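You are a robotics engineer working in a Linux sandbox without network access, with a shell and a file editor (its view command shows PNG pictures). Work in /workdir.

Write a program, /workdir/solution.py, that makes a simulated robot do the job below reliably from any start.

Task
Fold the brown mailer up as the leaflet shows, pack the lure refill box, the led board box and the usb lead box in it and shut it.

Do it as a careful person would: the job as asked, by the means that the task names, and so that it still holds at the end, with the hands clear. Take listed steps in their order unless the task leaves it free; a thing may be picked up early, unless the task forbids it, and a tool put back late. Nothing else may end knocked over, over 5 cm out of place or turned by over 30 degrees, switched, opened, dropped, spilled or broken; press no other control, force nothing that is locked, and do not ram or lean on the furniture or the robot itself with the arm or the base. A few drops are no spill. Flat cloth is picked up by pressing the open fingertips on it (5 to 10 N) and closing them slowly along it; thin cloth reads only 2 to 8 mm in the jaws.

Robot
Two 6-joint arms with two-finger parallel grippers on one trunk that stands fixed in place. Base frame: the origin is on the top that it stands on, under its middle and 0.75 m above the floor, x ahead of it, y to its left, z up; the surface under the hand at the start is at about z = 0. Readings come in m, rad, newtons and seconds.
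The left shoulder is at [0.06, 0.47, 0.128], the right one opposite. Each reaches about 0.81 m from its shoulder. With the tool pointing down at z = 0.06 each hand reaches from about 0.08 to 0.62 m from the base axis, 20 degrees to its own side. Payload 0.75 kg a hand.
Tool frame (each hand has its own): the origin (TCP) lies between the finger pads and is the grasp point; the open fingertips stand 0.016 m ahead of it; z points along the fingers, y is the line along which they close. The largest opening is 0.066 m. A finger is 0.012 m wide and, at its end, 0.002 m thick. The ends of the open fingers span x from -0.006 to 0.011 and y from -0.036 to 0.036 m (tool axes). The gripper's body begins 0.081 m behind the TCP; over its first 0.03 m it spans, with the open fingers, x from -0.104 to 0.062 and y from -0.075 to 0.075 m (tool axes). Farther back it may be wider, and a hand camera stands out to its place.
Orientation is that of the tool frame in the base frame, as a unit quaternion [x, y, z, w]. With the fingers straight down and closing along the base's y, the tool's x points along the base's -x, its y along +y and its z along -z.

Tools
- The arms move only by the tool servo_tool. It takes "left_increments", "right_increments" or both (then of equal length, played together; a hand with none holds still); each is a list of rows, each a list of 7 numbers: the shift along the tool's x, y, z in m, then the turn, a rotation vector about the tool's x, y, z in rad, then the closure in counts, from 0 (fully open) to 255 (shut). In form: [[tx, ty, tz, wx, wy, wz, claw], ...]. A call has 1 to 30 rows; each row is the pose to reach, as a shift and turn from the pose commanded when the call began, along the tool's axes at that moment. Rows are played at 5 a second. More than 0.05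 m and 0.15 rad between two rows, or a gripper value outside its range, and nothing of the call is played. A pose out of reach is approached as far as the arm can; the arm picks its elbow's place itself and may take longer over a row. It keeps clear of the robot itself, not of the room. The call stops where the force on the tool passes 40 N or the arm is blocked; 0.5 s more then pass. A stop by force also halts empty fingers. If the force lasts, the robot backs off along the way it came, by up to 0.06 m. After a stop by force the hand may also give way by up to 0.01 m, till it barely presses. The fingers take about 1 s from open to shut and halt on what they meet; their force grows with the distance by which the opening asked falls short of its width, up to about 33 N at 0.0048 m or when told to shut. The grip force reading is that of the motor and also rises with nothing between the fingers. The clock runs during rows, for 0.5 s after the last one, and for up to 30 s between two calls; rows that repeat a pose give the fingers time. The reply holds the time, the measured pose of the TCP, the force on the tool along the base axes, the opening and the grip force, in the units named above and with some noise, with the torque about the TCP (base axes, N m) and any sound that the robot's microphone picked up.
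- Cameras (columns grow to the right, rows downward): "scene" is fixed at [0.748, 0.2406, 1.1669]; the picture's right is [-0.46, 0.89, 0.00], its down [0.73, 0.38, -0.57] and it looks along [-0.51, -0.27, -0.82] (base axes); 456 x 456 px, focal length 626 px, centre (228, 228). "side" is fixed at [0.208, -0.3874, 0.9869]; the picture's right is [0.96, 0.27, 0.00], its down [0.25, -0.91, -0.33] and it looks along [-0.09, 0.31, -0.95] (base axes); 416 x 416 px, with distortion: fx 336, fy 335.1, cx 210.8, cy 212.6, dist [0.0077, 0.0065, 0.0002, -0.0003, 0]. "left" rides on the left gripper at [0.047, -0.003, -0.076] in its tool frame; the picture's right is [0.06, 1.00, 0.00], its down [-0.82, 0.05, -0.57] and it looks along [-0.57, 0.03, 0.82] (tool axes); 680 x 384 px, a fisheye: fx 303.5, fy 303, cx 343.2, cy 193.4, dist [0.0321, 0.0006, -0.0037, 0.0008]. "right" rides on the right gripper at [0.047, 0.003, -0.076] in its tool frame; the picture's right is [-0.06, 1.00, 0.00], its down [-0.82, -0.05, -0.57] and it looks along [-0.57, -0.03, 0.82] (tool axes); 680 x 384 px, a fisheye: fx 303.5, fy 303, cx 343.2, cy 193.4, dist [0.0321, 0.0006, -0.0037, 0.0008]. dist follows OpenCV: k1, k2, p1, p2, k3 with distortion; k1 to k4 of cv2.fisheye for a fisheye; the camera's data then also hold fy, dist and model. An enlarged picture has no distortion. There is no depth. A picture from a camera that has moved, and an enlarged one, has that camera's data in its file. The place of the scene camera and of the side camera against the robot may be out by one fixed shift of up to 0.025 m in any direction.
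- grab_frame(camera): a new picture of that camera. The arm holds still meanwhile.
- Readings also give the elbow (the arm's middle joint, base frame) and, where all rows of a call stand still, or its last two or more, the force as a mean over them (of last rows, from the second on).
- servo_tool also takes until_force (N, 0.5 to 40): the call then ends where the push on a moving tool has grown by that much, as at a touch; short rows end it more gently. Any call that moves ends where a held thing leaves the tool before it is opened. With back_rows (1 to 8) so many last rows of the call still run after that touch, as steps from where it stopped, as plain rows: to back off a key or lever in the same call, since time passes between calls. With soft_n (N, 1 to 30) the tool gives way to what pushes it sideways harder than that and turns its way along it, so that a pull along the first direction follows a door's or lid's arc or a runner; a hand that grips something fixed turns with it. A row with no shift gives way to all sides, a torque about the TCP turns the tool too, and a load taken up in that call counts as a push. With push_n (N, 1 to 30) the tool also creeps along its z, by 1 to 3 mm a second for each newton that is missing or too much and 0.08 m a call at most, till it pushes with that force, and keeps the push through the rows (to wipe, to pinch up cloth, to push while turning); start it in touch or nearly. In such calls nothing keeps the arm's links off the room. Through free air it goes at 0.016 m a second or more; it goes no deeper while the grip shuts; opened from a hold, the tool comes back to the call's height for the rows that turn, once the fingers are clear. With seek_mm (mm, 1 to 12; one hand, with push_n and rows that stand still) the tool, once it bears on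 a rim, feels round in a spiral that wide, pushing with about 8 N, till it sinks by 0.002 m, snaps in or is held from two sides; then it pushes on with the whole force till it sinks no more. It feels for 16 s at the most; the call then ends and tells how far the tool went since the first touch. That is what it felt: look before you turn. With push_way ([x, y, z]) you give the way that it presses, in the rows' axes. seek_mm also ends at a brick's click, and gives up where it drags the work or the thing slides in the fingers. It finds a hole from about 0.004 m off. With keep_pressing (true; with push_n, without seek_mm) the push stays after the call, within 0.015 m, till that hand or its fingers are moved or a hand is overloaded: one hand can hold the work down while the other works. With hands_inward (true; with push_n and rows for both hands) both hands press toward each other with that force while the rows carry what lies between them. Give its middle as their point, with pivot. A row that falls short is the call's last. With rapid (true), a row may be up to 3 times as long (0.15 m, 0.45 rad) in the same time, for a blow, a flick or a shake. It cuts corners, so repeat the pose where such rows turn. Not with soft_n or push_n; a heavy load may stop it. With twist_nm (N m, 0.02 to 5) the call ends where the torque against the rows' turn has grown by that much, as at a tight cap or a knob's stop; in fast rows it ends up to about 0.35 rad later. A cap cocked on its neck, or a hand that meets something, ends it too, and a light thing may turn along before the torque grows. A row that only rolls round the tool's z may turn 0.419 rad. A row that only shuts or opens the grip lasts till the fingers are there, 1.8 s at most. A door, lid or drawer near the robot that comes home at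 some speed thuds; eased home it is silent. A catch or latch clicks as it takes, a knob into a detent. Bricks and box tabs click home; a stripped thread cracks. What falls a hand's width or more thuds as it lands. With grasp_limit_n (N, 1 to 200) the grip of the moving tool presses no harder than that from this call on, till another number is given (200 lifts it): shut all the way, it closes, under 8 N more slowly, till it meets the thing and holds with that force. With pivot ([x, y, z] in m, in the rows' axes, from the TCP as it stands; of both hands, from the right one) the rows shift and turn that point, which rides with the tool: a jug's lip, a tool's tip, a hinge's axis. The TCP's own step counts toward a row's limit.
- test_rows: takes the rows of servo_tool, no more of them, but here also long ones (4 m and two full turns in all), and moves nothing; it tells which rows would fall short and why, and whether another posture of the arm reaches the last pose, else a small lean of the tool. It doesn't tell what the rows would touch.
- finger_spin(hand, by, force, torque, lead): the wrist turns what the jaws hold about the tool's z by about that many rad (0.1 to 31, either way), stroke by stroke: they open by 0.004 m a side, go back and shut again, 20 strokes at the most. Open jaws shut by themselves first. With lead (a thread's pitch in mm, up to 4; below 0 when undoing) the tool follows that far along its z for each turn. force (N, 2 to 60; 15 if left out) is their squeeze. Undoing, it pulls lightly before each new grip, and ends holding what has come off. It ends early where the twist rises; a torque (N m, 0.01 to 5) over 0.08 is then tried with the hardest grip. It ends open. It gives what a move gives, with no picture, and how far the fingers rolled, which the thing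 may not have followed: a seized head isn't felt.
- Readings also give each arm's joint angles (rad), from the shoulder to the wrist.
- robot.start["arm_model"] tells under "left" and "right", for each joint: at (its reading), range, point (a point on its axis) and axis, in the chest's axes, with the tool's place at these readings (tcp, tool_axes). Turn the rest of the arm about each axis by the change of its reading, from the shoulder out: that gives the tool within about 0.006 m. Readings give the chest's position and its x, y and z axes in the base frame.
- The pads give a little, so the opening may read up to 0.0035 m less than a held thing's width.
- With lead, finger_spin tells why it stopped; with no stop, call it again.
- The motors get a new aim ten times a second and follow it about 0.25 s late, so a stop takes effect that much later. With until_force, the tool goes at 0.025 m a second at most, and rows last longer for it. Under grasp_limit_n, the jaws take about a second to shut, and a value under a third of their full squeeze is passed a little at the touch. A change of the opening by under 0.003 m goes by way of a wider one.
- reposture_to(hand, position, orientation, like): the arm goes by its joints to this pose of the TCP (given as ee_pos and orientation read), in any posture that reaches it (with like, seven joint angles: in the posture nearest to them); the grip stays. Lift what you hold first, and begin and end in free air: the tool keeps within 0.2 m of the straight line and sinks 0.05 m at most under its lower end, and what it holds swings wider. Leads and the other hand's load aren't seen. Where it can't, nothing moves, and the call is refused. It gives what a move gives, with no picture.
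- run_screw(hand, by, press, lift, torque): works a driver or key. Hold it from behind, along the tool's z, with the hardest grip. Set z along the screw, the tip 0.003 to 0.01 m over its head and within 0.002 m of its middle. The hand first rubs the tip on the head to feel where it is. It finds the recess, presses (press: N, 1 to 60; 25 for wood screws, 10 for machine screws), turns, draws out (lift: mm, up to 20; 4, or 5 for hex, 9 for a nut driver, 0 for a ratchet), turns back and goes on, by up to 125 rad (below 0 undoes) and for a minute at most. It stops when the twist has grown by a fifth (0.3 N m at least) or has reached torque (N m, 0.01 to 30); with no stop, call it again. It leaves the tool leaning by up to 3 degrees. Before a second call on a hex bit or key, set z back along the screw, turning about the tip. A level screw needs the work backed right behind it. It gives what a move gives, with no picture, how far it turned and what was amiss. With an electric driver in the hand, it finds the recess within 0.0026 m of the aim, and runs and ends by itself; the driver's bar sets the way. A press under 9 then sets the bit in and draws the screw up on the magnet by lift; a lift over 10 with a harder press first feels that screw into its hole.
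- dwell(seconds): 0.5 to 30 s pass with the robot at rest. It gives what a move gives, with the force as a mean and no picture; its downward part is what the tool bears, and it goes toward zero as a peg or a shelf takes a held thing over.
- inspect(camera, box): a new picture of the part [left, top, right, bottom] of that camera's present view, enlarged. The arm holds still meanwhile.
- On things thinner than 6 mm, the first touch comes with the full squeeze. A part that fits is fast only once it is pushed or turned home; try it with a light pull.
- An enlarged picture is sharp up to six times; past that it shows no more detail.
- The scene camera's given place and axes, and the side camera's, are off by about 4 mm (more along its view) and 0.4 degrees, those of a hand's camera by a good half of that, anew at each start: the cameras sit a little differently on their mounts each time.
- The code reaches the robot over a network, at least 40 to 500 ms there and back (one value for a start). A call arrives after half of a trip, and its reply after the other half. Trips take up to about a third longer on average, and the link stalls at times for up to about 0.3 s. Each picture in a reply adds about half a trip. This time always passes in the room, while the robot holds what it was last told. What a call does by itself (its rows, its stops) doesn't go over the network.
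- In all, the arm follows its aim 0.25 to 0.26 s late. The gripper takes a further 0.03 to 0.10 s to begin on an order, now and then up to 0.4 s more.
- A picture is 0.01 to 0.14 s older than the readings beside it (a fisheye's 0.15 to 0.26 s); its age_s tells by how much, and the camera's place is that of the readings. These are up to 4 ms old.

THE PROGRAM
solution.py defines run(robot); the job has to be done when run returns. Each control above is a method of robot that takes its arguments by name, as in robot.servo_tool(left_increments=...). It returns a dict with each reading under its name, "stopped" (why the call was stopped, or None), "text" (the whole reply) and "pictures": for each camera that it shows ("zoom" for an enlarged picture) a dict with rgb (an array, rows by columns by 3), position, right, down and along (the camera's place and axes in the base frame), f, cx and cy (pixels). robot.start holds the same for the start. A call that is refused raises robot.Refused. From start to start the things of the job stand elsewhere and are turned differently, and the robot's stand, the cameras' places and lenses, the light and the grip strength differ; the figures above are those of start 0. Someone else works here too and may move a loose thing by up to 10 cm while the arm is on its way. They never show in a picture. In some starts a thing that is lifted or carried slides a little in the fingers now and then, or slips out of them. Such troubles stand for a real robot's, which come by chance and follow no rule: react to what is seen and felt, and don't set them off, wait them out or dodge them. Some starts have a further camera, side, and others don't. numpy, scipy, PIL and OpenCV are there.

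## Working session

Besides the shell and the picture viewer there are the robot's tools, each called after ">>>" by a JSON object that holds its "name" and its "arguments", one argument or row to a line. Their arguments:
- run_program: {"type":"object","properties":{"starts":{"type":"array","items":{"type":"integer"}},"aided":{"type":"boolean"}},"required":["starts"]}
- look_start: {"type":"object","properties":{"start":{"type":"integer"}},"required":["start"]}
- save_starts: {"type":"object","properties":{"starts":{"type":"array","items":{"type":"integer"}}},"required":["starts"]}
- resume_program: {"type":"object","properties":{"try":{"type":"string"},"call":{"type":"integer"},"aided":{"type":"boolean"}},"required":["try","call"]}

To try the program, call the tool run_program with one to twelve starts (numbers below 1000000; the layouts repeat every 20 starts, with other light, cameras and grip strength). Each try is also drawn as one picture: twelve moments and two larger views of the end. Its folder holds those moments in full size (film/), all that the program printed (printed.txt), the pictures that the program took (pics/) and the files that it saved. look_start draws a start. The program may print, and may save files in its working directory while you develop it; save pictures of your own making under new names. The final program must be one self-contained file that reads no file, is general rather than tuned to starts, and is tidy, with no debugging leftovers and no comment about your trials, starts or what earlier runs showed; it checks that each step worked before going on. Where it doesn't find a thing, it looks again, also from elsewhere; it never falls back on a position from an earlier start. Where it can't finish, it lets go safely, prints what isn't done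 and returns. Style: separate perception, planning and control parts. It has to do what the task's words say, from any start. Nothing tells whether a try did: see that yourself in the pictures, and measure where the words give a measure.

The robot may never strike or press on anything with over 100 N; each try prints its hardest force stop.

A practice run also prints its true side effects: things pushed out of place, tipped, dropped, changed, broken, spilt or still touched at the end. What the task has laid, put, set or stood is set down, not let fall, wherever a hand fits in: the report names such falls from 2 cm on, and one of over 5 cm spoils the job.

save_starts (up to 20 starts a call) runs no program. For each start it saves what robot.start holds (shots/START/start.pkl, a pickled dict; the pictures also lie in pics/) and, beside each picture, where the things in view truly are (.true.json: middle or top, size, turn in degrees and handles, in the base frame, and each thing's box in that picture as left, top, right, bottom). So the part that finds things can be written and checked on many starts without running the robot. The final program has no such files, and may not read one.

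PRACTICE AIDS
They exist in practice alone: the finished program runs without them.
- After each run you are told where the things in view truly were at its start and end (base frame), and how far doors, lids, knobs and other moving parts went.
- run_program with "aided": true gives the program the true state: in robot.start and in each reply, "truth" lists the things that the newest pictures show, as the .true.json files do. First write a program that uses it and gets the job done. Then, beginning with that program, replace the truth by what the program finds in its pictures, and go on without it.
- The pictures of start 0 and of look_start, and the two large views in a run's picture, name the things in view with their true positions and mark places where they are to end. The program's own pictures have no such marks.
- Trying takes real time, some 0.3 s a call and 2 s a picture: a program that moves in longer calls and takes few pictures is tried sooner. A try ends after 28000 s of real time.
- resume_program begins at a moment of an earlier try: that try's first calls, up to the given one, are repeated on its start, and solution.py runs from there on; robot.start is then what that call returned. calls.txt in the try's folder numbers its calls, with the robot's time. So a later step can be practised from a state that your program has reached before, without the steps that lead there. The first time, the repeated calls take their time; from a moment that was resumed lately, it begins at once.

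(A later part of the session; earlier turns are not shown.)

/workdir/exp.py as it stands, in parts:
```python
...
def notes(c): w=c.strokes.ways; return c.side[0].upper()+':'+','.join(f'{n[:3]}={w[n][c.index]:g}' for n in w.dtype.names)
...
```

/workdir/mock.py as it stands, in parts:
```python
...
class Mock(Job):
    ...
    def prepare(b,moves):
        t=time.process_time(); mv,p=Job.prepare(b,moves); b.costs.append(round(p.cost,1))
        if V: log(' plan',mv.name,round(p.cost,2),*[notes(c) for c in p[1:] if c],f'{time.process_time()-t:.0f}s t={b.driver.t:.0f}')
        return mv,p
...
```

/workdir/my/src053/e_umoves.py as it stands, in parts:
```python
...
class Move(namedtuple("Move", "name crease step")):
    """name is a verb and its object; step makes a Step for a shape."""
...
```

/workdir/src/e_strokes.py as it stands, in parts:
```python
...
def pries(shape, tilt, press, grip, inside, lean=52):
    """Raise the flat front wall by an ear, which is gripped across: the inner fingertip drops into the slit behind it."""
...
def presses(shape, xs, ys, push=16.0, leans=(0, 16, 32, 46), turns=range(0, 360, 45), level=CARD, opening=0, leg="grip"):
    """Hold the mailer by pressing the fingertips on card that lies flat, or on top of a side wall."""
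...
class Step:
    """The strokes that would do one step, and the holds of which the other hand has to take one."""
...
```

```bash
cd /workdir; cat solution.py; cat mkdev.py; cat harness.py; cat exp.py; cat sm; cat lg; cat dev.py; ls runs | tail -20
```

```text
import sys; sys.path.insert(0,'/workdir')
from exp import *
@guarded
def run(robot):
    b=begin(robot,cls=Dev); b.survey(); b.snaps=set(); b.loud={'set','grip','fold'}
    P=[(2,10,(20,25),5),(0.5,10,(12,20),6),(2,14,(20,30),7),(1,7,(12,16),5)]
    k=0
    while b.shape.degrees('front')<8 and k<4:
        log('P',P[k]); b.setbacks=0
        b.carry_out([Move(('lift','front'),'front',lambda sh:Step(pries(sh,*P[k])))]); k+=1
import time,sys
open('/workdir/solution.py','w').write(f'''import sys; sys.path.insert(0,'/workdir')
from exp import *
@guarded
def run(robot):
    b=begin(robot,cls=Dev); b.robot.real={int(time.time())+int(sys.argv[1])*60}
    b.patience={{('lift','front'):14,('lift','back'):5,'roll':4,'fold':5,'seat':5,'close':4}}; b.robot.until=2500
    b.snaps=set(); dev.Job=lambda robot: b
    dev.run(b.robot); b.snap(); mark(b,'END '+believed(b.mailer))
''')
"""dev harness: from harness import *; b=begin(robot[,run,n]); mark(b,name)"""
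import os
os.environ.setdefault('OMP_NUM_THREADS','1')
from dev import *
import dev,builtins,time,traceback
def log(*a):
    with open('out.txt','a') as f: builtins.print(*a,file=f)
dev.print=log
def short(n): return ''.join(w[0] for w in n.split()).upper()
def self_heard(r): return {k:v for k,v in r.items() if 'sound' in k or 'hear' in k or 'micro' in k}
class Spy:
    def __init__(s,robot,n=0):
        s.robot=robot; s.start=robot.start; s.Refused=robot.Refused; s.n=n; s.truth={}; s.see(robot.start); s.t=robot.start.get('time',0); s.verbose=True; s.until=s.t+1500; s.real=time.time()+3600
    def see(s,r):
        for t in s.truth.values(): t['old']=True
        for t in r.get('truth',[]): s.truth[t['name'].replace('brown mailer ','')]=dict(t,n=s.n)
    def __getattr__(s,name):
        def f(**k):
            if s.t>s.until or time.time()>s.real: raise KeyError('dev: budget used up')
            s.n+=1; r=s.last=getattr(s.robot,name)(**k); s.see(r); s.t=r.get('time',s.t)
            if name=='reposture_to': log('   anchor',s.n,k['hand'],(vec(*r[k['hand']+'_ee_pos'])-k['position'])*1000)
            if name in('servo_tool','dwell'):
                s.moved=r
                ex=[l for l in r['text'].split('\n') if not l.startswith(('time','left_','right_','chest','left joints','right joints','stops so far'))]
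                if self_heard(r): log('   HEARD',s.n,self_heard(r))
                if ex: log('   TEXT',s.n,[e[:170] for e in ex])
            return r
        return f
    def angles(s):
        if 'brown mailer' not in s.truth: return ''
        m=s.truth['brown mailer']
        return '| '+' '.join(f"{short(n)}={t['now']:.0f}{'?' if t.get('n',0)<s.n-3 else ''}" for n,t in sorted(s.truth.items()) if 'now' in t and abs(t['now'])>1.5)+f" | {[round(1000*c) for c in m['centre']]} {m['yaw']:.0f} t{m['tilt']}"
def mark(b,name):
    r=b.robot; b.robot=b.driver.robot=None
    os.makedirs('st',exist_ok=True); pickle.dump((b,r.truth),open(f'st/{r.n}.pkl','wb')); b.robot=b.driver.robot=r
    log(f'== {name} call {r.n} t={r.t:.0f} cpu={time.process_time():.0f} @{time.strftime("%H:%M:%S")}',r.angles())
def begin(robot,run=None,n=0,cls=None):
    r=Spy(robot,n)
    if run is None: return (cls or Bench)(r)
    b,tr=pickle.load(open(glob.glob(f'/workdir/runs/{run}*/st/{n}.pkl')[0],'rb')); r.truth={**tr,**r.truth}
    b.robot=b.driver.robot=r
    if cls: b.__class__=cls
    for a in b.arms.values():
        a.__dict__.setdefault('boldness',1.0); a.__dict__.setdefault('adrift',False)
    b.__dict__.setdefault('slips',{})
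    return b
def keep(b,v,name,m=None,k=1):
    cv2.imwrite(name+'.png',overlay(v,m,k) if m else v.rgb[:,:,::-1].astype(np.uint8)); pickle.dump((v,b.mailer,dict(b.robot.truth)),open(name+'.pkl','wb'))
def snap(b,name,cam='scene',at=(0,20,40),r=190):
    v=b.shoot(cam,apply(b.mailer.place,at),r); keep(b,v,name); return v
def show(b,side,tag='',finger=0):
    a=b.arms[side]; M=b.mailer.place; T=a.tool
    log(f'[{b.robot.n}] {tag} {side[0]} tip',apply(inverse(M)@T,(0,finger*a.opening/2,TIP)).round(1),'err',(M[:3,:3].T@(T[:3,3]-a.chain.tool(a.wanted)[:3,3])).round(1),'F',(M[:3,:3].T@a.force).round(0),'op',round(a.opening,1))
def plan(b,strokes,holds=None):
    t=time.process_time(); strokes=list(strokes); holds=list(holds) if holds else None
    r=choose(strokes,holds,b.chains,b.room,b.mailer.place)
    if r is None: log('NO PLAN',[len(reachable(strokes,c,b.mailer.place)) for c in b.chains.values()],sum(bool(s.sound) for s in strokes)); raise Trouble('no plan')
    for c in r:
        if c: log('  plan',c.side,round(c.cost,2),c.stroke.notes,round(time.process_time()-t,1))
    return r
def stepwise(b,c,cuts,tag='',finger=0,stride=10.):
    keys=c.stroke.placed(b.mailer.place); b.travel(c.side,c.joints[0],keys[0].opening); i=1
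    for j in list(cuts)+[len(keys)]:
        ok=b.driver.follow(c.side,keys[i:j],stride); show(b,c.side,f'{tag}{j-1}',finger); i=j
        if not ok: return False
    return True
LONG={'front':'front wall','back':'back wall','lid':'lid','tuck':'tuck flap','front ear':'front ear','back ear':'back ear','wing':'lid wing','outer':'outer wall','top':'wall top','inner':'inner wall'}
def tname(n): return LONG[n] if isinstance(n,str) else ('left ','right ')[n[1]>0]+LONG[n[0]]
def true_folds(b):
    for c in b.fixed: b.robot.grab_frame(camera=c)
    b.mailer=b.mailer.folded({n:rad(b.robot.truth[tname(n)]['now']) for n in CREASES if tname(n) in b.robot.truth}); log('  truth',b.robot.angles())
from harness import *
def notes(c): w=c.strokes.ways; return c.side[0].upper()+':'+','.join(f'{n[:3]}={w[n][c.index]:g}' for n in w.dtype.names)
def _gs(v):
    d=dict(v.__dict__); d['rgb']=d['rgb'].astype(np.uint8)
    for k in('light','brown','green'): d.pop(k,None)
    return d
def _ss(v,d):
    v.__dict__.update(d); v.rgb=v.rgb.astype(np.float32); s=cv2.GaussianBlur(v.rgb,(0,0),0.8)+8
    v.light=np.log(s.mean(2)); v.brown=np.log(s[...,0]/s[...,2]); v.green=np.log(s[...,1]/np.sqrt(s[...,0]*s[...,2]))
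View.__getstate__=_gs; View.__setstate__=_ss
def _gr(r): d=dict(r.__dict__); d.pop('fields',None); return d
Room.__getstate__=_gr
_measure=dev.measure; LAST={}
def spy_measure(V,m,s0,firm=()):
    s=_measure(V,m,s0,firm); LAST.update(V=V,m=m,s0=s0,s=s); return s
dev.measure=spy_measure
def believed(m): return ' '.join(f'{short(tname(c))}={np.degrees(a):.0f}' for c,a in m.folds.items() if a and c!='tipped')+' TIPPED'*bool(m.folds.get('tipped'))
class Dev(Job):
    loud={'clamp','latch','fold','finish','grip','rock','down','raise','lead','shift'}; snaps=False; current=('',); split=()
    def report(b,tag,m0,creases=()):
        tr=b.robot.truth; n=b.robot.n; s=LAST['s']
        pickle.dump((LAST['V'],LAST['m'],LAST['s0'],s.mailer,dict(tr)),open(f'o{n}.pkl','wb'))
        bad=[f"{short(tname(c))}={np.degrees(s.mailer.folds[c]):.0f}/{tr[tname(c)]['now']:.0f}" for c in CREASES if tr.get(tname(c),{}).get('n',0)>n-len(LAST['V']) and abs(np.degrees(s.mailer.folds[c])-tr[tname(c)]['now'])>4]
        log(f'  [{n}] {tag} sh{s.share:.2f} mv',xyt(inverse(m0.place)@s.mailer.place),*(['BAD',*bad] if bad else []),*[f'{short(tname(c))}~{d:.0f}' for c,d in s.doubts.items() if d>12 or c in creases][:4],*[k[0]+str(v.round().astype(int).tolist()).replace(' ','') for k,v in s.slips.items() if np.abs(v).max()>3])
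    def observe(b,*names):
        m=b.mailer
        try: Job.observe(b,*names)
        finally: b.report('seen',m,names)
    def glance(b,src,*names):
        m=b.mailer; s=Job.glance(b,src,*names); b.report('glance'+'' if s else 'NO',m,names); return s
    def prepare(b,moves):
        t=time.process_time(); mv,p=Job.prepare(b,moves); b.current=mv.name
        log(' plan',mv.name,round(p.cost,2),*[notes(c) for c in p[1:] if c],f'{time.process_time()-t:.0f}s'); return mv,p
    def slide(b,grip,places):
        log(' slide',notes(grip),xyt(places[0]),'->',xyt(places[-1]),len(places)); Job.slide(b,grip,places)
    def travel(b,goals,*a):
        r=Job.travel(b,goals,*a)
        if not r: log('  no travel',list(goals),a)
        return r
    def play(b,c,*legs,**o):
        n=b.robot.n
        if b.current[0] in b.split and legs==('fold',):
            ks=c.keys(b.mailer.place,'fold')
            for i in range(0,len(ks)-2,2):
                if not b.driver.follow(c.side,ks[i:i+2],9): log('   split stopped'); return False
                show(b,c.side,f'part{i}'); b.snap()
            r=b.driver.follow(c.side,ks[i+2:],**o)
        else: r=Job.play(b,c,*legs,**o)
        if b.robot.n==n: return r
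        if not r or set(legs)&b.loud: show(b,c.side,'+'.join(legs)+('' if r else ' STOPPED'))
        if b.snaps and b.snaps&set(legs): b.snap()
        if {'clamp','latch','ease'}&set(legs): b.robot.grab_frame(camera=OTHER[c.side]); log('    g',b.robot.moved.get(c.side+'_gripper_force'),b.robot.angles())
        return r
    def snap(b,cam='scene'):
        v=b.shoot(cam,apply(b.mailer.place,[(x,y,z) for x in(-150,150) for y in(-80,80) for z in (0,120)])); cv2.imwrite(f'f{b.robot.n}.png',v.rgb[:,:,::-1].astype(np.uint8)); log('    snap',b.robot.n,b.robot.angles())
    def carry_out(b,moves):
        mv=Job.carry_out(b,moves); b.done=getattr(b,'done',[])+[mv.name]; mark(b,believed(b.mailer))
        if b.done.count(mv.name)>=b.patience.get(mv.name,b.patience.get(mv.name[0],4)): b.stuck=mv.name
        return mv
    patience={('lift','front'):6,'roll':2}; stuck=None
    def work_off(b,due):
        def d(shape):
            m=due(shape)
            if any(x.name==b.stuck for x in m): raise KeyError('dev: stuck')
            return m
        return Job.work_off(b,d)
    def pack(b,p): Job.pack(b,p); mark(b,p.name)
    def search(b,views,finder,what):
        def f(V):
            t=time.process_time(); r=finder(V); log('  find',what,len(V),round(r.score,2),xyt(r.place),f'{time.process_time()-t:.0f}s'); return r
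        return Job.search(b,views,f,what)
    def tp(b,parcel):
        t=b.robot.truth.get(parcel.name); return t and (vec(*t['centre'])*1000).round(1).tolist()+[round(t['yaw']),'age',b.robot.n-t['n']]
    def locate(b,parcel,near):
        n=b.robot.n; r=Job.locate(b,parcel,near); log('  locate',parcel.name,xyt(r),r[2,3].round(1),'calls',b.robot.n-n,'true',b.tp(parcel)); return r
    def fetch(b,parcel,pick,planned):
        r=Job.fetch(b,parcel,pick,planned); log(f'  [{b.robot.n}] fetch',notes(pick),None if r is None else xyt(r),'op',round(b.arms[pick.side].opening,1),'true',b.tp(parcel)); return r
    def shows(b,side,parcel,near):
        v=b.shoot(side); f=find_parcel([v],parcel,near,32,b.support); pickle.dump((v,near,b.level,b.mailer),open(f'p{b.robot.n}.pkl','wb'))
        log('  shows',round(f.score,2),xyt(inverse(near)@f.place),'true',b.tp(parcel)); return f.score > 0.7 * SPOTTED and b.is_inside(f.place)
    def set_down(b,side,down,opened):
        b.driver.follow(side, down, 8, hold=1); show(b,side,'down')
        b.arms[side].loaded = False
        b.driver.follow(side, opened, 14); b.snap()
    def key(b): return '/workdir/my/cal/%s.pkl'%'_'.join(f'{v:.0f}' for v in b.firsts['scene'].read_pose[:3,3])
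    def store(b): pickle.dump((b.calibration,b.room,b.mailer,{s:(a.bias,a.friction) for s,a in b.arms.items()}),open(b.key(),'wb'))
    def survey(b):
        if not os.path.exists(b.key()): Job.survey(b); mark(b,'cal'); return b.store()
        for side,arm in b.arms.items(): b.driver.swing(side,[np.append(arm.q[0],RAISED[1:])],OPEN)
        b.calibration,b.room,b.mailer,S=pickle.load(open(b.key(),'rb')); b.seen=b.mailer
        for s,a in b.arms.items(): a.chain=Chain(s,b.calibration.errors[s]); a.bias,a.friction=S[s]
    def calibrate(b):
        r=Job.calibrate(b); log('  calibrated',r,xyt(b.mailer.place),[b.calibration.count(s) for s in b.calibration.errors]); return r
def resume(robot,run,n): return begin(robot,run,n,Dev)
def guarded(f):
    def run(robot):
        try: f(robot)
        except Exception: log(traceback.format_exc()[-1200:])
    return run

def attempt(f,*a):
    try: f(*a); return True
    except KeyError: raise
    except Exception as e: log('FAILED',repr(e) if isinstance(e,Trouble) else traceback.format_exc()[-900:])
def bare_tuck(shape,tries):
    st=_ft(shape,tries); return Step(st.strokes,presses(shape,(-150,-125,125,150),(-20,0),16,opening=52))
_ft=dev.folding_tuck
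def only_walls(b): return lambda sh:[m for m in b.agenda.walls(sh) if m.name[0] in('lift','overfold')]
def late(b,parcels=PARCELS):
    for p in parcels:
        attempt(b.pack,p); mark(b,p.name)
    attempt(b.shut)
    b.robot.dwell(seconds=10); b.snap(); mark(b,'END '+believed(b.mailer))
#!/bin/bash
grep -E "^ plan|^ slide|TEXT|FAILED|^Held|^Not done|^KeyError|no travel|STOPPED|^==|Error$X" runs/$1_start$2/out.txt | sed -E 's/^== .*call ([0-9]+) (t=[0-9]+) [^|]*\|([^|]*)\| \[([-0-9]*), ([-0-9]*), [0-9]*\](.*)$/ =\1 \2\3@\4,\5\6/; s/\(the readings.*//; s/; the commanded.*//; s/ t0$//; s/\?//g; s/stopped in row ([0-9]+) \((.)[a-z]* hand\): the force on the tool passed its limit at/r\1 \2 F/; s/stopped in row.*left the tool/parted/; s/ err \[0. 0. 0.\].*//; s/[a-z]{3}=//g; s/ [0-9]+s$//; s/no travel.*/NT/' | tr -d "'()" | paste -sd' ' | sed 's/ plan /\n/g; s/ slide/\n slide/g; s/  */ /g' | cut -c1-${W:-260}
#!/bin/bash
# lg RUN START [from-pattern]
grep -v "^  File\|^    [a-z~^]* *[~^]\|^    [a-rt-z]\|^    self\|^Traceback" runs/$1_start$2/out.txt | sed -n "/${3:-.}/,\$p" | cut -c1-${W:-170}
import glob,os,pickle,json,sys
for _f in sorted(glob.glob('/workdir/src/*.py')): exec(compile(open(_f).read(),_f,'exec'))
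np.set_printoptions(precision=2,suppress=True,linewidth=200)
def sheet(ims,out='/workdir/my/g.png',n=2,H=None):
    H=H or max(i.shape[0] for i in ims)
    ims=[cv2.resize(i,(int(i.shape[1]*H/i.shape[0]),H),interpolation=cv2.INTER_AREA) if i.shape[0]!=H else i for i in ims]
    rows=[np.hstack(ims[i:i+n]) for i in range(0,len(ims),n)]; W=max(r.shape[1] for r in rows)
    cv2.imwrite(out,np.vstack([np.pad(r,((0,0),(0,W-r.shape[1]),(0,0))) for r in rows]))
def overlay(v,m,k=1,text=''):
    im=cv2.resize(v.rgb[:,:,::-1].astype(np.uint8),None,fx=k,fy=k,interpolation=cv2.INTER_CUBIC)
    us=cv2.resize(v.usable,None,fx=k,fy=k,interpolation=cv2.INTER_NEAREST)==0; im[us,0]=np.minimum(im[us,0],195)+60
    for u in outline_in(v,m.frames())[2]: cv2.circle(im,tuple((((u+.5)*k-.5)*8).astype(int)),9,(0,0,255),-1,cv2.LINE_AA,3)
    cv2.putText(im,text,(4,16),0,0.5,(0,255,255),1)
    return im
def truth_of(s):
    D={}
    for c in('scene','side','left','right'):
        T=json.load(open(f'/workdir/shots/{s}/pics/000_{c}.true.json'))
        for t in (T if isinstance(T,list) else T['things']): D[t['name']]=t
    return D
def tpose(t): return planar(1000*t['centre'][0],1000*t['centre'][1],rad(t['yaw']))
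def xyt(T): return vec(T[0,3],T[1,3],np.degrees(heading(T))).round(1)
def wire(im,v,T,pts,col,k=1):
    P=apply(T,pts); P=np.concatenate([np.linspace(a,b,8) for a,b in zip(P,np.roll(P,-1,0))])
    cv2.polylines(im,[(((v.project(P)+.5)*k-.5)*8).clip(-2e4,2e4).astype(np.int32)],True,col,1,cv2.LINE_AA,3)
051_start3
051_start8
052_start0
052_start11
052_start2
052_start5
053_start21
053_start26
053_start27
053_start29
053_start30
053_start32
053_start33
053_start34
053_start35
053_start37
054_start21
054_start34
054_start35
054_start37
```

```bash
cd /workdir; for s in 21 34 35 37; do echo "-- $s"; W=150 ./lg 054 $s | grep -v "glance\|seen" | head -14; done; cat src/e_tslides.py; cat mock.py; cat my/fm3.py; nproc
```

```text
-- 21
P (2, 10, (20, 25), 5)
 plan ('lift', 'front') 0.28 R:alo=-103,asi=0,fli=-1 1s
[7] set r tip [103.7 -88.7   0.5] err [-1.1 -0.6 -0.7] F [ 0.  1. 14.] op 66.1
[8] grip r tip [104.  -90.6  -0.1] err [-0.8 -2.3 -0.4] F [-4. -1. 17.] op 55.9
[9] fold r tip [105.  -77.7  23.2] err [ 0.4 -1.1 -2.5] F [-5. -9. 18.] op 55.4
  [12] NO sh0.32 mv [-3.9 10.1  1.2] BAD FW=24/31 ROW=0/-8 FW~90 LFE~90 RFE~90
dev.Trouble: the mailer cannot be made out

-- 34
P (2, 10, (20, 25), 5)
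 plan ('lift', 'front') 0.75 L:alo=-103,asi=16,fli=-1 1s
[7] set l tip [101.  -90.2   2.6] err [-3.9 -1.9  3. ] F [ 2. -1. 18.] op 66.0
[8] grip l tip [101.2 -95.1   2.3] err [-3.7 -6.4  3.5] F [-3. -6. 31.] op 56.2
[9] fold l tip [105.2 -76.8  25.3] err [ 0.3 -0.4  1.4] F [ -6. -10.  22.] op 55.9
  [12] NO sh0.59 mv [-6.3  7.6  1.9] BAD FW=24/31 BW=0/4 FW~90 RFE~90
   TEXT 17 ['the left upper arm leant on something, up to 4 N']
dev.Trouble: the mailer cannot be made out

-- 35
P (2, 10, (20, 25), 5)
 plan ('lift', 'front') 1.14 R:alo=-103,asi=-16,fli=-1 1s
[7] set r tip [102.8 -89.3   0.2] err [-1.7 -1.2 -0.2] F [-0. -0. 30.] op 66.1
   TEXT 8 ['stopped in row 3 (right hand): the force on the tool passed its limit at 40 N (the readings are from after the stop); the commanded pose i
[8] grip STOPPED r tip [103.5 -87.9   0.4] err [0. 0. 0.] F [-1. -1.  1.] op 62.0
==  call 11 t=14 cpu=2 @14:31:02 |  | [79, -207, 2] 8 t0
P (0.5, 10, (12, 20), 6)
 plan ('lift', 'front') 1.08 R:alo=-103,asi=0,fli=-1 0s
   anchor 12 right [-3.26 -2.24 -6.37]
[16] set r tip [103.6 -87.3   0.4] err [-1.  -0.1 -0.2] F [-5. -3. 33.] op 64.8
[17] grip r tip [103.9 -85.8   0. ] err [-0.8  2.4  0.4] F [-4.  2. 26.] op 61.3
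[18] fold r tip [104.  -73.1  26.2] err [-0.7  3.   1.5] F [-5. -7. 29.] op 55.4
== FW=20 call 21 t=27 cpu=3 @14:31:25 | FW=20 | [80, -207, 2] 8 t0
-- 37
P (2, 10, (20, 25), 5)
 plan ('lift', 'front') 0.81 L:alo=103,asi=-32,fli=-1 1s
[7] set l tip [-102.3  -88.1    2. ] err [-0.8  0.3 -0.8] F [-1.  2. 23.] op 66.0
[8] grip l tip [-101.3  -90.3    1.4] err [ 0.2 -1.6 -0.6] F [-1.  0. 24.] op 55.6
[9] fold l tip [-100.7  -76.9   23.6] err [ 0.6  0.7 -4. ] F [-1. -2. 17.] op 55.2
  [12] NO sh0.56 mv [ 1.2 17.6 -0.4] BAD FW=29/24 LOW=0/-6 FW~2 LFE~90
dev.Trouble: the mailer cannot be made out



class Slides:
    """All places to which the mailer can be slid, on a grid through where it stands.

    It is led by its front wall, or by a side wall once the tuck flap hangs over the front one.
    While the front wall is too low to be pinched, the mailer is dragged by a fingertip and cannot be turned.
    """

    STRIDE, TURNS, REGRIP = 20.0, 36, 400.0

    def __init__(self, shape, place, chains, room, rng):
        self.chains, self.room, self.rng = chains, room, rng
        xs, ys = (np.arange(low, high, self.STRIDE) + (at - low) % self.STRIDE
                  for at, low, high in zip(place[:2, 3], (0, -330), (480, 330)))
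        x, y, yaw = np.meshgrid(xs, ys, heading(place) + np.arange(self.TURNS) * 2 * np.pi / self.TURNS, indexing="ij")
        self.places = stack_poses(spin(2, yaw), np.stack([x, y, 0 * x], -1)).reshape(-1, 4, 4)
        start = np.abs(self.places - place).sum((1, 2)).argmin()
        gaps, swung = (room.card_gap(self.places, card_points(shape.frames), swing) for swing in (0, 0.08))
        support = room.support(self.places, PANELS["floor"].outline)
        free = np.flatnonzero((gaps >= min(gaps[start] - 3, 12)) & (support >= min(support[start] - 3, 0)))
        self.dragged = shape.degrees("front") < 44
        self.grips = [(side, strokes, index) for strokes in self.handles(shape) for index in range(len(strokes.ways))
                      if strokes.sound(index) for side in chains]
        nodes = np.full((len(self.grips) + 1, x.size), -1)
        nodes[-1, free] = 0
        for layer, (side, strokes, index) in zip(nodes, self.grips):
            q = chains[side].joints(self.places[free] @ strokes.tools[index, [0, 2], None])
            able = np.flatnonzero(joint_room(q).min(0) > 0.04)
            layer[free[able[room.arm_gap(chains[side], q[1, able], 30.0, coarse=True) > 10]]] = 0
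        self.layers, self.cells = np.nonzero(nodes == 0)
        nodes[self.layers, self.cells] = np.arange(len(self.cells))
        self.resting = nodes[-1]
        graph = self.graph(nodes.reshape(-1, *x.shape), 1 + 2 * ramp(swung, 25, 5) + 12 * ramp(swung, 3, -20))
        self.lengths, self.before = csgraph.dijkstra(graph, directed=False, indices=self.resting[start], return_predecessors=True)

    def handles(self, shape):
        if self.dragged:
            return [presses(shape, (-40, 40), [20], 9, [0], range(0, 360, 120))]
        if shape.degrees("tuck") < 25:
            return [pinches(shape, "front", (-40, 40), [], (-30, 0, 30))]
        return [pinches(shape, ("outer", s), s * vec(2, 10), [], s * vec(40, 45), INNER_X - TOP_X + CARD) for s in SIDES]

    def graph(self, nodes, tightness):
        """Edges between neighbouring places under one grip, and from each grip to the mailer at rest."""
        held, edges = nodes[:-1], []
        steps = list(itertools.product((-1, 0, 1), (-1, 0, 1), [0] if self.dragged else (-1, 0, 1)))
        for step in steps[len(steps) // 2 + 1:]:
            padded = np.pad(held, ((0, 0), (1, 1), (1, 1), (0, 0)), constant_values=-1)
            edges.append((np.roll(padded, step, (1, 2, 3))[:, 1:-1, 1:-1], self.STRIDE * np.linalg.norm(step)))
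        costs = vec(*(self.REGRIP / 2 + 100 * strokes.costs[index] + 30 * self.rng.random() for _, strokes, index in self.grips))
        edges.append((np.broadcast_to(nodes[-1], held.shape), costs[:, None, None, None]))
        a, b, weights = [], [], []
        for neighbours, cost in edges:
            linked = (held >= 0) & (neighbours >= 0)
            a.append(held[linked])
            b.append(neighbours[linked])
            weights.append(np.broadcast_to(cost, held.shape)[linked] * tightness[self.cells[a[-1]]])
        return sparse.csr_matrix((np.concatenate(weights), (np.concatenate(a), np.concatenate(b))), (len(self.cells),) * 2)

    def toward(self, step, limit):
        """The first grip and its row of places on the way to where the step costs less than the limit, or None."""
        cells = np.flatnonzero(self.resting >= 0)
        cells = cells[np.isfinite(self.lengths[self.resting[cells]]) & (self.lengths[self.resting[cells]] > 0)]
        cells = cells[step.room_left(self.room, self.places[cells]) > 12]
        cells = self.rng.permutation(cells)[:3000]
        if not len(cells):
            return None
        efforts = self.lengths[self.resting[cells]] / 900
        hopes = step.promise(self.chains, self.places[cells]) + efforts
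        found = []
        for _ in range(40):
            i = hopes.argmin()
            if not np.isfinite(hopes[i]) or len(found) == 4:
                break
            place = self.places[cells[i]]
            plan = step.choose(self.chains, self.room, place, margin=6)
            if plan and plan.cost < limit:
                found.append((plan.cost + efforts[i], cells[i]))
            apart = np.linalg.norm((self.places[cells] - place)[:, :2] @ np.diag([140, 0, 0, 1.0]), axis=(1, 2))
            hopes = np.where(apart < 40, np.inf, hopes + 0.5 * ramp(apart, 130, 40) * (plan is None))
        if not found:
            return None
        way = [self.resting[min(found)[1]]]
        while self.before[way[-1]] >= 0:
            way.append(self.before[way[-1]])
        way = list(itertools.takewhile(lambda node: self.layers[node] < len(self.grips), way[-2::-1]))
        (side, strokes, index), places = self.grips[self.layers[way[0]]], self.places[self.cells[way]]
        return Choice(0, side, strokes, index, self.chains[side].joints(places[0] @ strokes.tools[index])), places
"""offline: plan the whole job on ideal kinematics.  python3 mock.py 0 1 2"""
from exp import *
import exp,harness,sys
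exp.log=harness.log=dev.print=log=builtins.print
ROOMS={**pickle.load(open('my/rooms0.pkl','rb')),**pickle.load(open('my/rooms1.pkl','rb'))}
class FakeDriver(Driver):
    def __init__(s,robot):
        Driver.__init__(s,robot); s.t=0
    def play(s,side,rows,free=False,**o):
        a=s.arms[side]; c=a.commands(rows,o.get('rapid')); s.t+=.2*len(c)+.8; a.command=c[-1][1]
        if joint_room(np.array([r.q for r in rows])).min()<-.15: log('   OUT OF RANGE',side)
        a.aim=a.read_q=rows[-1].q; a.grip,a.push,a.squeeze=rows[-1][1:]; a.opening=a.grip; s.heard+='click click'; a.read_pose=a.command; return True
class R:
    n=0; Refused=KeyError
    def __init__(s,k): s.start=pickle.load(open(f'shots/{k}/start.pkl','rb'))
    def dwell(s,seconds): pass
    def grab_frame(s,camera): return s.start
    def inspect(s,camera,box): return {'pictures':{'zoom':s.start['pictures'][camera]}}
class Mock(Job):
    def __init__(b,k):
        Job.__init__(b,R(k)); b.driver=FakeDriver(b.robot); b.arms=b.driver.arms; T=truth_of(k); b.T=T
        b.mailer=b.seen=Mailer(tpose(T['brown mailer'])); b.room=Room(b.mailer.place,tpose(T['spares board']) if 'spares board' in T else ROOMS[k][0],ROOMS[k][1],b.first_hands); b.slid=0; b.costs=[]
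        for s in SHOULDERS: b.driver.swing(s,[b.parked(s)],OPEN)
    def glance(b,*a):
        if os.environ.get('S') and any(x.loaded for x in b.arms.values()): m=b.mailer; Job.glance(b,*a); b.mailer=m
        b.seen=b.mailer; b.driver.t+=1; return True
    def check(b,sides,crease):
        if os.environ.get('N'):
            r=b.noise; f={c:a+rad(r.normal(0,2)) for c,a in b.mailer.folds.items() if c==crease and c not in b.firm and .2<a and not(c=='lid')}
            b.mailer=b.mailer.moved(b.mailer.place@planar(*r.normal(0,(3,4,.025)))).folded(f)
        b.glance()
    noise=np.random.default_rng(int(os.environ.get('N',0)))
    def observe(b,*a): b.park(*SHOULDERS); b.seen=b.mailer
    def locate(b,p,near):
        if p.name in b.T: return pose(p=12*Z)@tpose(b.T[p.name])@planar(0,0,np.pi/2)
        return pose(p=12*Z)@b.room.board@planar(0,88*(PARCELS.index(p)-1),np.pi/2)
    def shoot(b,*a):
        if not os.environ.get('S'): return None
        v=Job.shoot(b,*a); return v
    def prepare(b,moves):
        t=time.process_time(); mv,p=Job.prepare(b,moves); b.costs.append(round(p.cost,1))
        if V: log(' plan',mv.name,round(p.cost,2),*[notes(c) for c in p[1:] if c],f'{time.process_time()-t:.0f}s t={b.driver.t:.0f}')
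        return mv,p
    def slide(b,grip,places):
        b.slid+=1
        if V: log(' slide',notes(grip),xyt(places[0]),'->',xyt(places[-1]),len(places))
        Job.slide(b,grip,places)
    def travel(b,goals,*a):
        t=time.process_time(); r=Job.travel(b,goals,*a)
        if not r and V: log('  no travel',list(goals),a,round(time.process_time()-t))
        return r
V=os.environ.get('V')
def fake_finder(): dev.find_parcel=lambda views,parcel,near,*a: Found(1,near)
def save(b,f):
    r=b.robot; b.robot=b.driver.robot=None; fs=b.firsts; b.firsts=None; pickle.dump(b.__dict__,open(f,'wb')); b.robot=b.driver.robot=r; b.firsts=fs
def load(k,tag):
    b=Mock(k); r,fs=b.robot,b.firsts; b.__dict__.update(pickle.load(open(f'my/m{k}{tag}.pkl','rb'))); b.robot=b.driver.robot=r; b.firsts=fs; return b
if __name__=='__main__':
  import mock
  for k in map(int,sys.argv[1:]):
    b=mock.Mock(k); t=time.process_time(); r='ok'
    fake_finder()
    try:
        b.work_off(b.agenda.walls); save(b,f'my/m{k}w.pkl'); b.costs.append(f'|{b.slid}|')
        for p in PARCELS: b.pack(p)
        b.costs.append(f'|{b.slid}|'); b.shut()
    except Trouble as e: r='TROUBLE '+str(e)+' | '+believed(b.mailer)
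    save(b,f'my/m{k}.pkl')
    log(k,r,xyt(b.mailer.place),'slides',b.slid,f'sim {b.driver.t:.0f} cpu {time.process_time()-t:.0f}',*b.costs,flush=True)
import sys; sys.path.insert(0,'/workdir')
from exp import *
P=builtins.print
def probe(b,st):
    S=st.strokes; n=len(S.ways); idx=np.random.default_rng(0).permutation(n)[:300]
    r=[n,'table',S.above_table.sum(),'sound',sum(bool(S.sound(i)) for i in idx),'/',len(idx)]
    if st.holds: h=np.random.default_rng(0).permutation(len(st.holds.ways))[:300]; r+=['holds',sum(bool(st.hold_clears(i)) for i in h),'/',len(h)]
    p=st.choose(b.chains,b.room,b.mailer.place); return r+[p and round(p.cost,2)]
if __name__=='__main__':
  b,_=pickle.load(open('runs/052_start0/st/214.pkl','rb'))
  for ch in ({},{'back':90},{('back ear',-1):-10},{'front':80},{'back':85,'front':80}):
    P(ch,*probe(b,folding_ear(b.shape.but(ch),0,('back ear',-1))))
  b,_=pickle.load(open('runs/052_start2/st/279.pkl','rb')); P(believed(b.mailer))
  for ch in ({},{('wing',-1):0}):
    P(ch,*probe(b,folding_ear(b.shape.but(ch),0,('front ear',-1))))
2
```

```bash
cd /workdir; cat > my/fl2.py <<'E'
import sys; sys.path.insert(0,'/workdir')
from mock import *
import mock
def st(sh,hold):
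    return Step(pries(sh,.5,10,(12,20),6,44),presses(sh,(-150,-60,0,60,150),(-30,0,30),10,(0,20,40),range(0,360,90)) if hold else None)
for k in map(int,sys.argv[1:]):
    out=[k]
    for hold in (0,1):
        b=mock.Mock(k); t=time.process_time()
        if not hold: out.append(xyt(b.mailer.place))
        try: mv,p=b.prepare([Move(('lift','front'),'front',lambda sh:st(sh,hold))]); out+=['|',round(p.cost,1),b.slid,notes(p.work)]
        except Trouble: out+=['| NONE']
    log(*out,flush=True)
E
(timeout 500 python3 my/fl2.py 0 1 2 3 4 5 6 7 8 9 > my/a.txt 2>&1 & timeout 500 python3 my/fl2.py 10 11 12 13 14 15 16 17 18 19 > my/b.txt 2>&1; wait); cat my/a.txt my/b.txt; cat src/e_planning.py | sed -n 1,125p
```

```text
0 [  86. -189.   33.] | 0.1 0 R:alo=-103,asi=0,fli=-1 | 4.5 0 R:alo=-103,asi=32,fli=1
1 [  91. -124.   31.] | 0.0 0 R:alo=-103,asi=0,fli=-1 | 1.4 0 R:alo=103,asi=-16,fli=1
2 [ 231.    8. -130.] | 0.8 0 L:alo=103,asi=16,fli=1 | 0.8 0 L:alo=103,asi=16,fli=1
3 [110. 164. -72.] | 1.1 1 L:alo=103,asi=-16,fli=-1 | 1.4 1 L:alo=103,asi=-16,fli=-1
4 [ 269. -150.  112.] | 0.2 0 R:alo=-103,asi=0,fli=-1 | 0.4 0 L:alo=-103,asi=0,fli=1
5 [ 111. -163.   71.] | 0.0 0 R:alo=-103,asi=0,fli=-1 | 1.3 0 R:alo=103,asi=-32,fli=-1
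6 [ 103. -186.   52.] | 0.0 0 R:alo=-103,asi=0,fli=-1 | 2.0 0 R:alo=103,asi=-32,fli=-1
7 [  73. -231.   20.] | 0.9 1 R:alo=-103,asi=-16,fli=-1 | 4.2 1 R:alo=-103,asi=32,fli=1
8 [ 206.  -16. -109.] | 0.1 0 L:alo=103,asi=0,fli=-1 | 0.1 0 L:alo=103,asi=0,fli=-1
9 [167.  85. -85.] | 0.3 0 L:alo=103,asi=0,fli=-1 | 0.3 0 L:alo=103,asi=0,fli=-1
10 [  44. -201.   79.] | 1.5 0 R:alo=103,asi=-32,fli=-1 | 2.1 0 R:alo=103,asi=-32,fli=-1
11 [242.  95. -63.] | 0.0 0 L:alo=-103,asi=0,fli=-1 | 0.0 0 L:alo=103,asi=0,fli=-1
12 [ 172.   97. -118.] | 1.2 1 L:alo=103,asi=-16,fli=-1 | 1.6 1 L:alo=103,asi=-16,fli=-1
13 [  75. -229.   18.] | 0.8 0 R:alo=-103,asi=-16,fli=-1 | 1.7 1 R:alo=-103,asi=-16,fli=-1
14 [ 223.  141. -104.] | 0.7 0 L:alo=-103,asi=16,fli=-1 | 1.2 0 L:alo=103,asi=-16,fli=-1
15 [  77. -215.   10.] | 1.0 0 R:alo=-103,asi=-16,fli=-1 | 0.3 1 R:alo=-103,asi=0,fli=-1
16 [184.  79. -71.] | 0.0 0 L:alo=-103,asi=0,fli=-1 | 0.1 0 L:alo=103,asi=0,fli=-1
17 [159. 157. -81.] | 0.8 0 L:alo=103,asi=-32,fli=-1 | 1.1 0 L:alo=103,asi=-16,fli=-1
18 [ 170.   66. -108.] | 1.2 1 L:alo=103,asi=-32,fli=-1 | 1.7 1 L:alo=103,asi=-32,fli=-1
19 [ 200.  102. -114.] | 0.7 0 L:alo=103,asi=-16,fli=-1 | 0.8 0 L:alo=103,asi=0,fli=-1


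# ======================================================================================
# Planning
# ======================================================================================

NO_FORCE = np.zeros(3)
Key = namedtuple("Key", "tool opening force squeeze", defaults=(NO_FORCE, 0.0))


def dense(keys, stride, swivel):
    """The keys with more put between them, so that no step shifts or turns the tool by more than given."""
    out = [keys[0]]
    for a, b in zip(keys, keys[1:]):
        step = difference(a.tool, b.tool)
        count = int(np.ceil(max(np.linalg.norm(step[:3]) / stride, np.linalg.norm(step[3:]) / swivel,
                                np.linalg.norm(b.force - a.force) / 5, abs(b.opening - a.opening) / (5 if b.force.any() else 9), 1e-3)))
        for share in np.arange(1, count + 1) / count:
            out.append(Key(nudged(a.tool, share * step), *(u + share * (v - u) for u, v in zip(a[1:], b[1:]))))
    return out


def joint_path(waypoints, stride, swivel):
    """Joint angles along straight lines in joint space, spaced by the tool's shift and turn."""
    out = [waypoints[0]]
    for a, b in zip(waypoints, waypoints[1:]):
        shares = np.linspace(0, 1, 41)
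        T = links(a + shares[:, None] * (b - a))[0]
        shift = np.linalg.norm(np.diff(T[:, :3, 3], axis=0), axis=1)
        angle = np.arccos(np.clip((np.sum(T[1:, :3, :3] * T[:-1, :3, :3], (1, 2)) - 1) / 2, -1, 1))
        length = np.cumsum([0, *np.maximum(np.maximum(shift / stride, angle / swivel), np.abs(b - a).max() / 40 / 0.15)])
        count = max(1, int(np.ceil(length[-1])))
        out += [a + share * (b - a) for share in np.interp(np.arange(1, count + 1) / count * length[-1], length, shares)]
    return np.array(out)


def openings_along(path, first, last):
    """On a way through the air the jaws shut at once, but open only from halfway on."""
    return np.where(np.arange(len(path)) < len(path) // 2, min(first, last), last).astype(float)


def make_card_points(spacing=7.0):
    """Points that cover the blank, and the panel of each."""
    grid = np.stack(np.meshgrid(np.arange(-224, 225, spacing), np.arange(-119, 286, spacing)), -1).reshape(-1, 2)
    points, panels = [EDGES.point], [EDGES.panel]
    for index, panel in enumerate(PANELS.values()):
        inside = np.vstack([grid[panel.beyond(grid) < -2], panel.outline])
        points.append(np.column_stack([inside, np.full(len(inside), CARD / 2)]))
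        panels.append(np.full(len(inside), index))
    return np.vstack(points), np.concatenate(panels)


CARD_POINTS, CARD_PANELS = make_card_points()


def card_points(frames):
    T = np.array([frames[name] for name in NAMES])[CARD_PANELS]
    return np.einsum("nij,nj->ni", T[:, :3, :3], CARD_POINTS) + T[:, :3, 3]


def box_gap(points, half):
    excess = np.abs(points) - half
    return np.linalg.norm(np.maximum(excess, 0), axis=-1) + np.minimum(excess.max(-1), 0)


def post_gap(points, centre, radius, height):
    return np.maximum(np.linalg.norm(points[..., :2] - centre[:2], axis=-1) - radius, points[..., 2] - height)


class Room:
    """The things that stay where they are. Gaps are measured from any stack of points."""

    CELL, CORNER, CELLS = 6.0, vec(-300, -620, 3), (190, 207, 60)

    def __init__(self, blank, board, leaflet, hands):
        """The table is only trusted under the hands' first places and a little beyond what stands on it."""
        self.board, self.leaflet = board, leaflet
        corners = vec((-1, -1, 0), (-1, 1, 0), (1, 1, 0), (1, -1, 0)) / 2
        feet = [apply(blank, EDGES.point), apply(board, corners * BOARD_SIZE), apply(leaflet, corners * LEAFLET_SIZE),
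                0.93 * np.array(hands), *(shoulder + corners * 2 * BASE_RADIUS for shoulder in SHOULDERS.values())]
        self.table = Polygon(np.vstack(feet)[:, :2])
        self.table.offsets += 40

    @staticmethod
    def pole_gap(points):
        way = unit(POLE_HIGH - POLE_LOW)
        offset = points - POLE_LOW
        shaft = np.linalg.norm(offset - np.maximum(offset @ way, 0)[..., None] * way, axis=-1) - POLE_RADIUS
        return np.minimum(shaft, post_gap(points, POLE_LOW, FOOT_RADIUS, POLE_LOW[2]))

    @staticmethod
    def base_gap(points):
        points = np.concatenate([points[..., :1], np.abs(points[..., 1:2]), points[..., 2:]], -1)
        shoulder = SHOULDERS["left"]
        return np.minimum.reduce([post_gap(points, shoulder, BASE_RADIUS, 170), post_gap(points, shoulder, PLATE_RADIUS, 25),
                                  box_gap(points - (shoulder * vec(1, 1, 0) - 135 * X), vec(75, 55, 75))])

    def things_gap(self, points):
        local = apply(inverse(self.board), points)
        board = np.minimum(box_gap(local, BOARD_SIZE * vec(0.5, 0.5, 1)), box_gap(local, vec(52, 128, 30)))
        local = apply(inverse(self.leaflet), points)
        slope = (local + LEAFLET_SIZE[1] / 2 * Y) @ unit(vec(0, -LEAFLET_SIZE[2], LEAFLET_RUN))
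        return np.minimum(board, np.maximum(box_gap(local, LEAFLET_SIZE * vec(0.5, 0.5, 1)), slope) - 10)

    def gap(self, points):
        """The robot keeps some distance from itself, which counts as part of it."""
        return np.minimum(np.minimum(self.pole_gap(points), self.base_gap(points)) - 15, self.things_gap(points))

    def fields(self):
        """The gap on a grid, for a hand and for card. Card that lies flat passes under the robot's feet."""
        points = np.moveaxis(np.indices(self.CELLS, np.float32), 0, -1) * self.CELL + self.CORNER
        pole, base, things = (np.array([gap(layer) for layer in points], np.float32)
                              for gap in (self.pole_gap, self.base_gap, self.things_gap))
        for_hand = np.minimum(np.minimum(pole, base) - 15, things)
        pole[:, :, 0], base[:, :, 0] = np.inf, base[:, :, 0] + 45
        return {"hand": for_hand, "card": np.minimum(np.minimum(pole, base), things)}

    def coarse_gap(self, points, of="hand"):
        cells = np.moveaxis((points - self.CORNER) / self.CELL + 0.5, -1, 0).astype(int)
        return self.fields[of].ravel()[np.ravel_multi_index(cells, self.CELLS, mode="clip")]

    def card_gap(self, places, points, swing=0.0):
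        """For a stack of places: how far these points of the mailer are from the fixed things, if it may swing by that angle."""
        points = points[np.unique(np.round(points / 22), axis=0, return_index=True)[1]]
```

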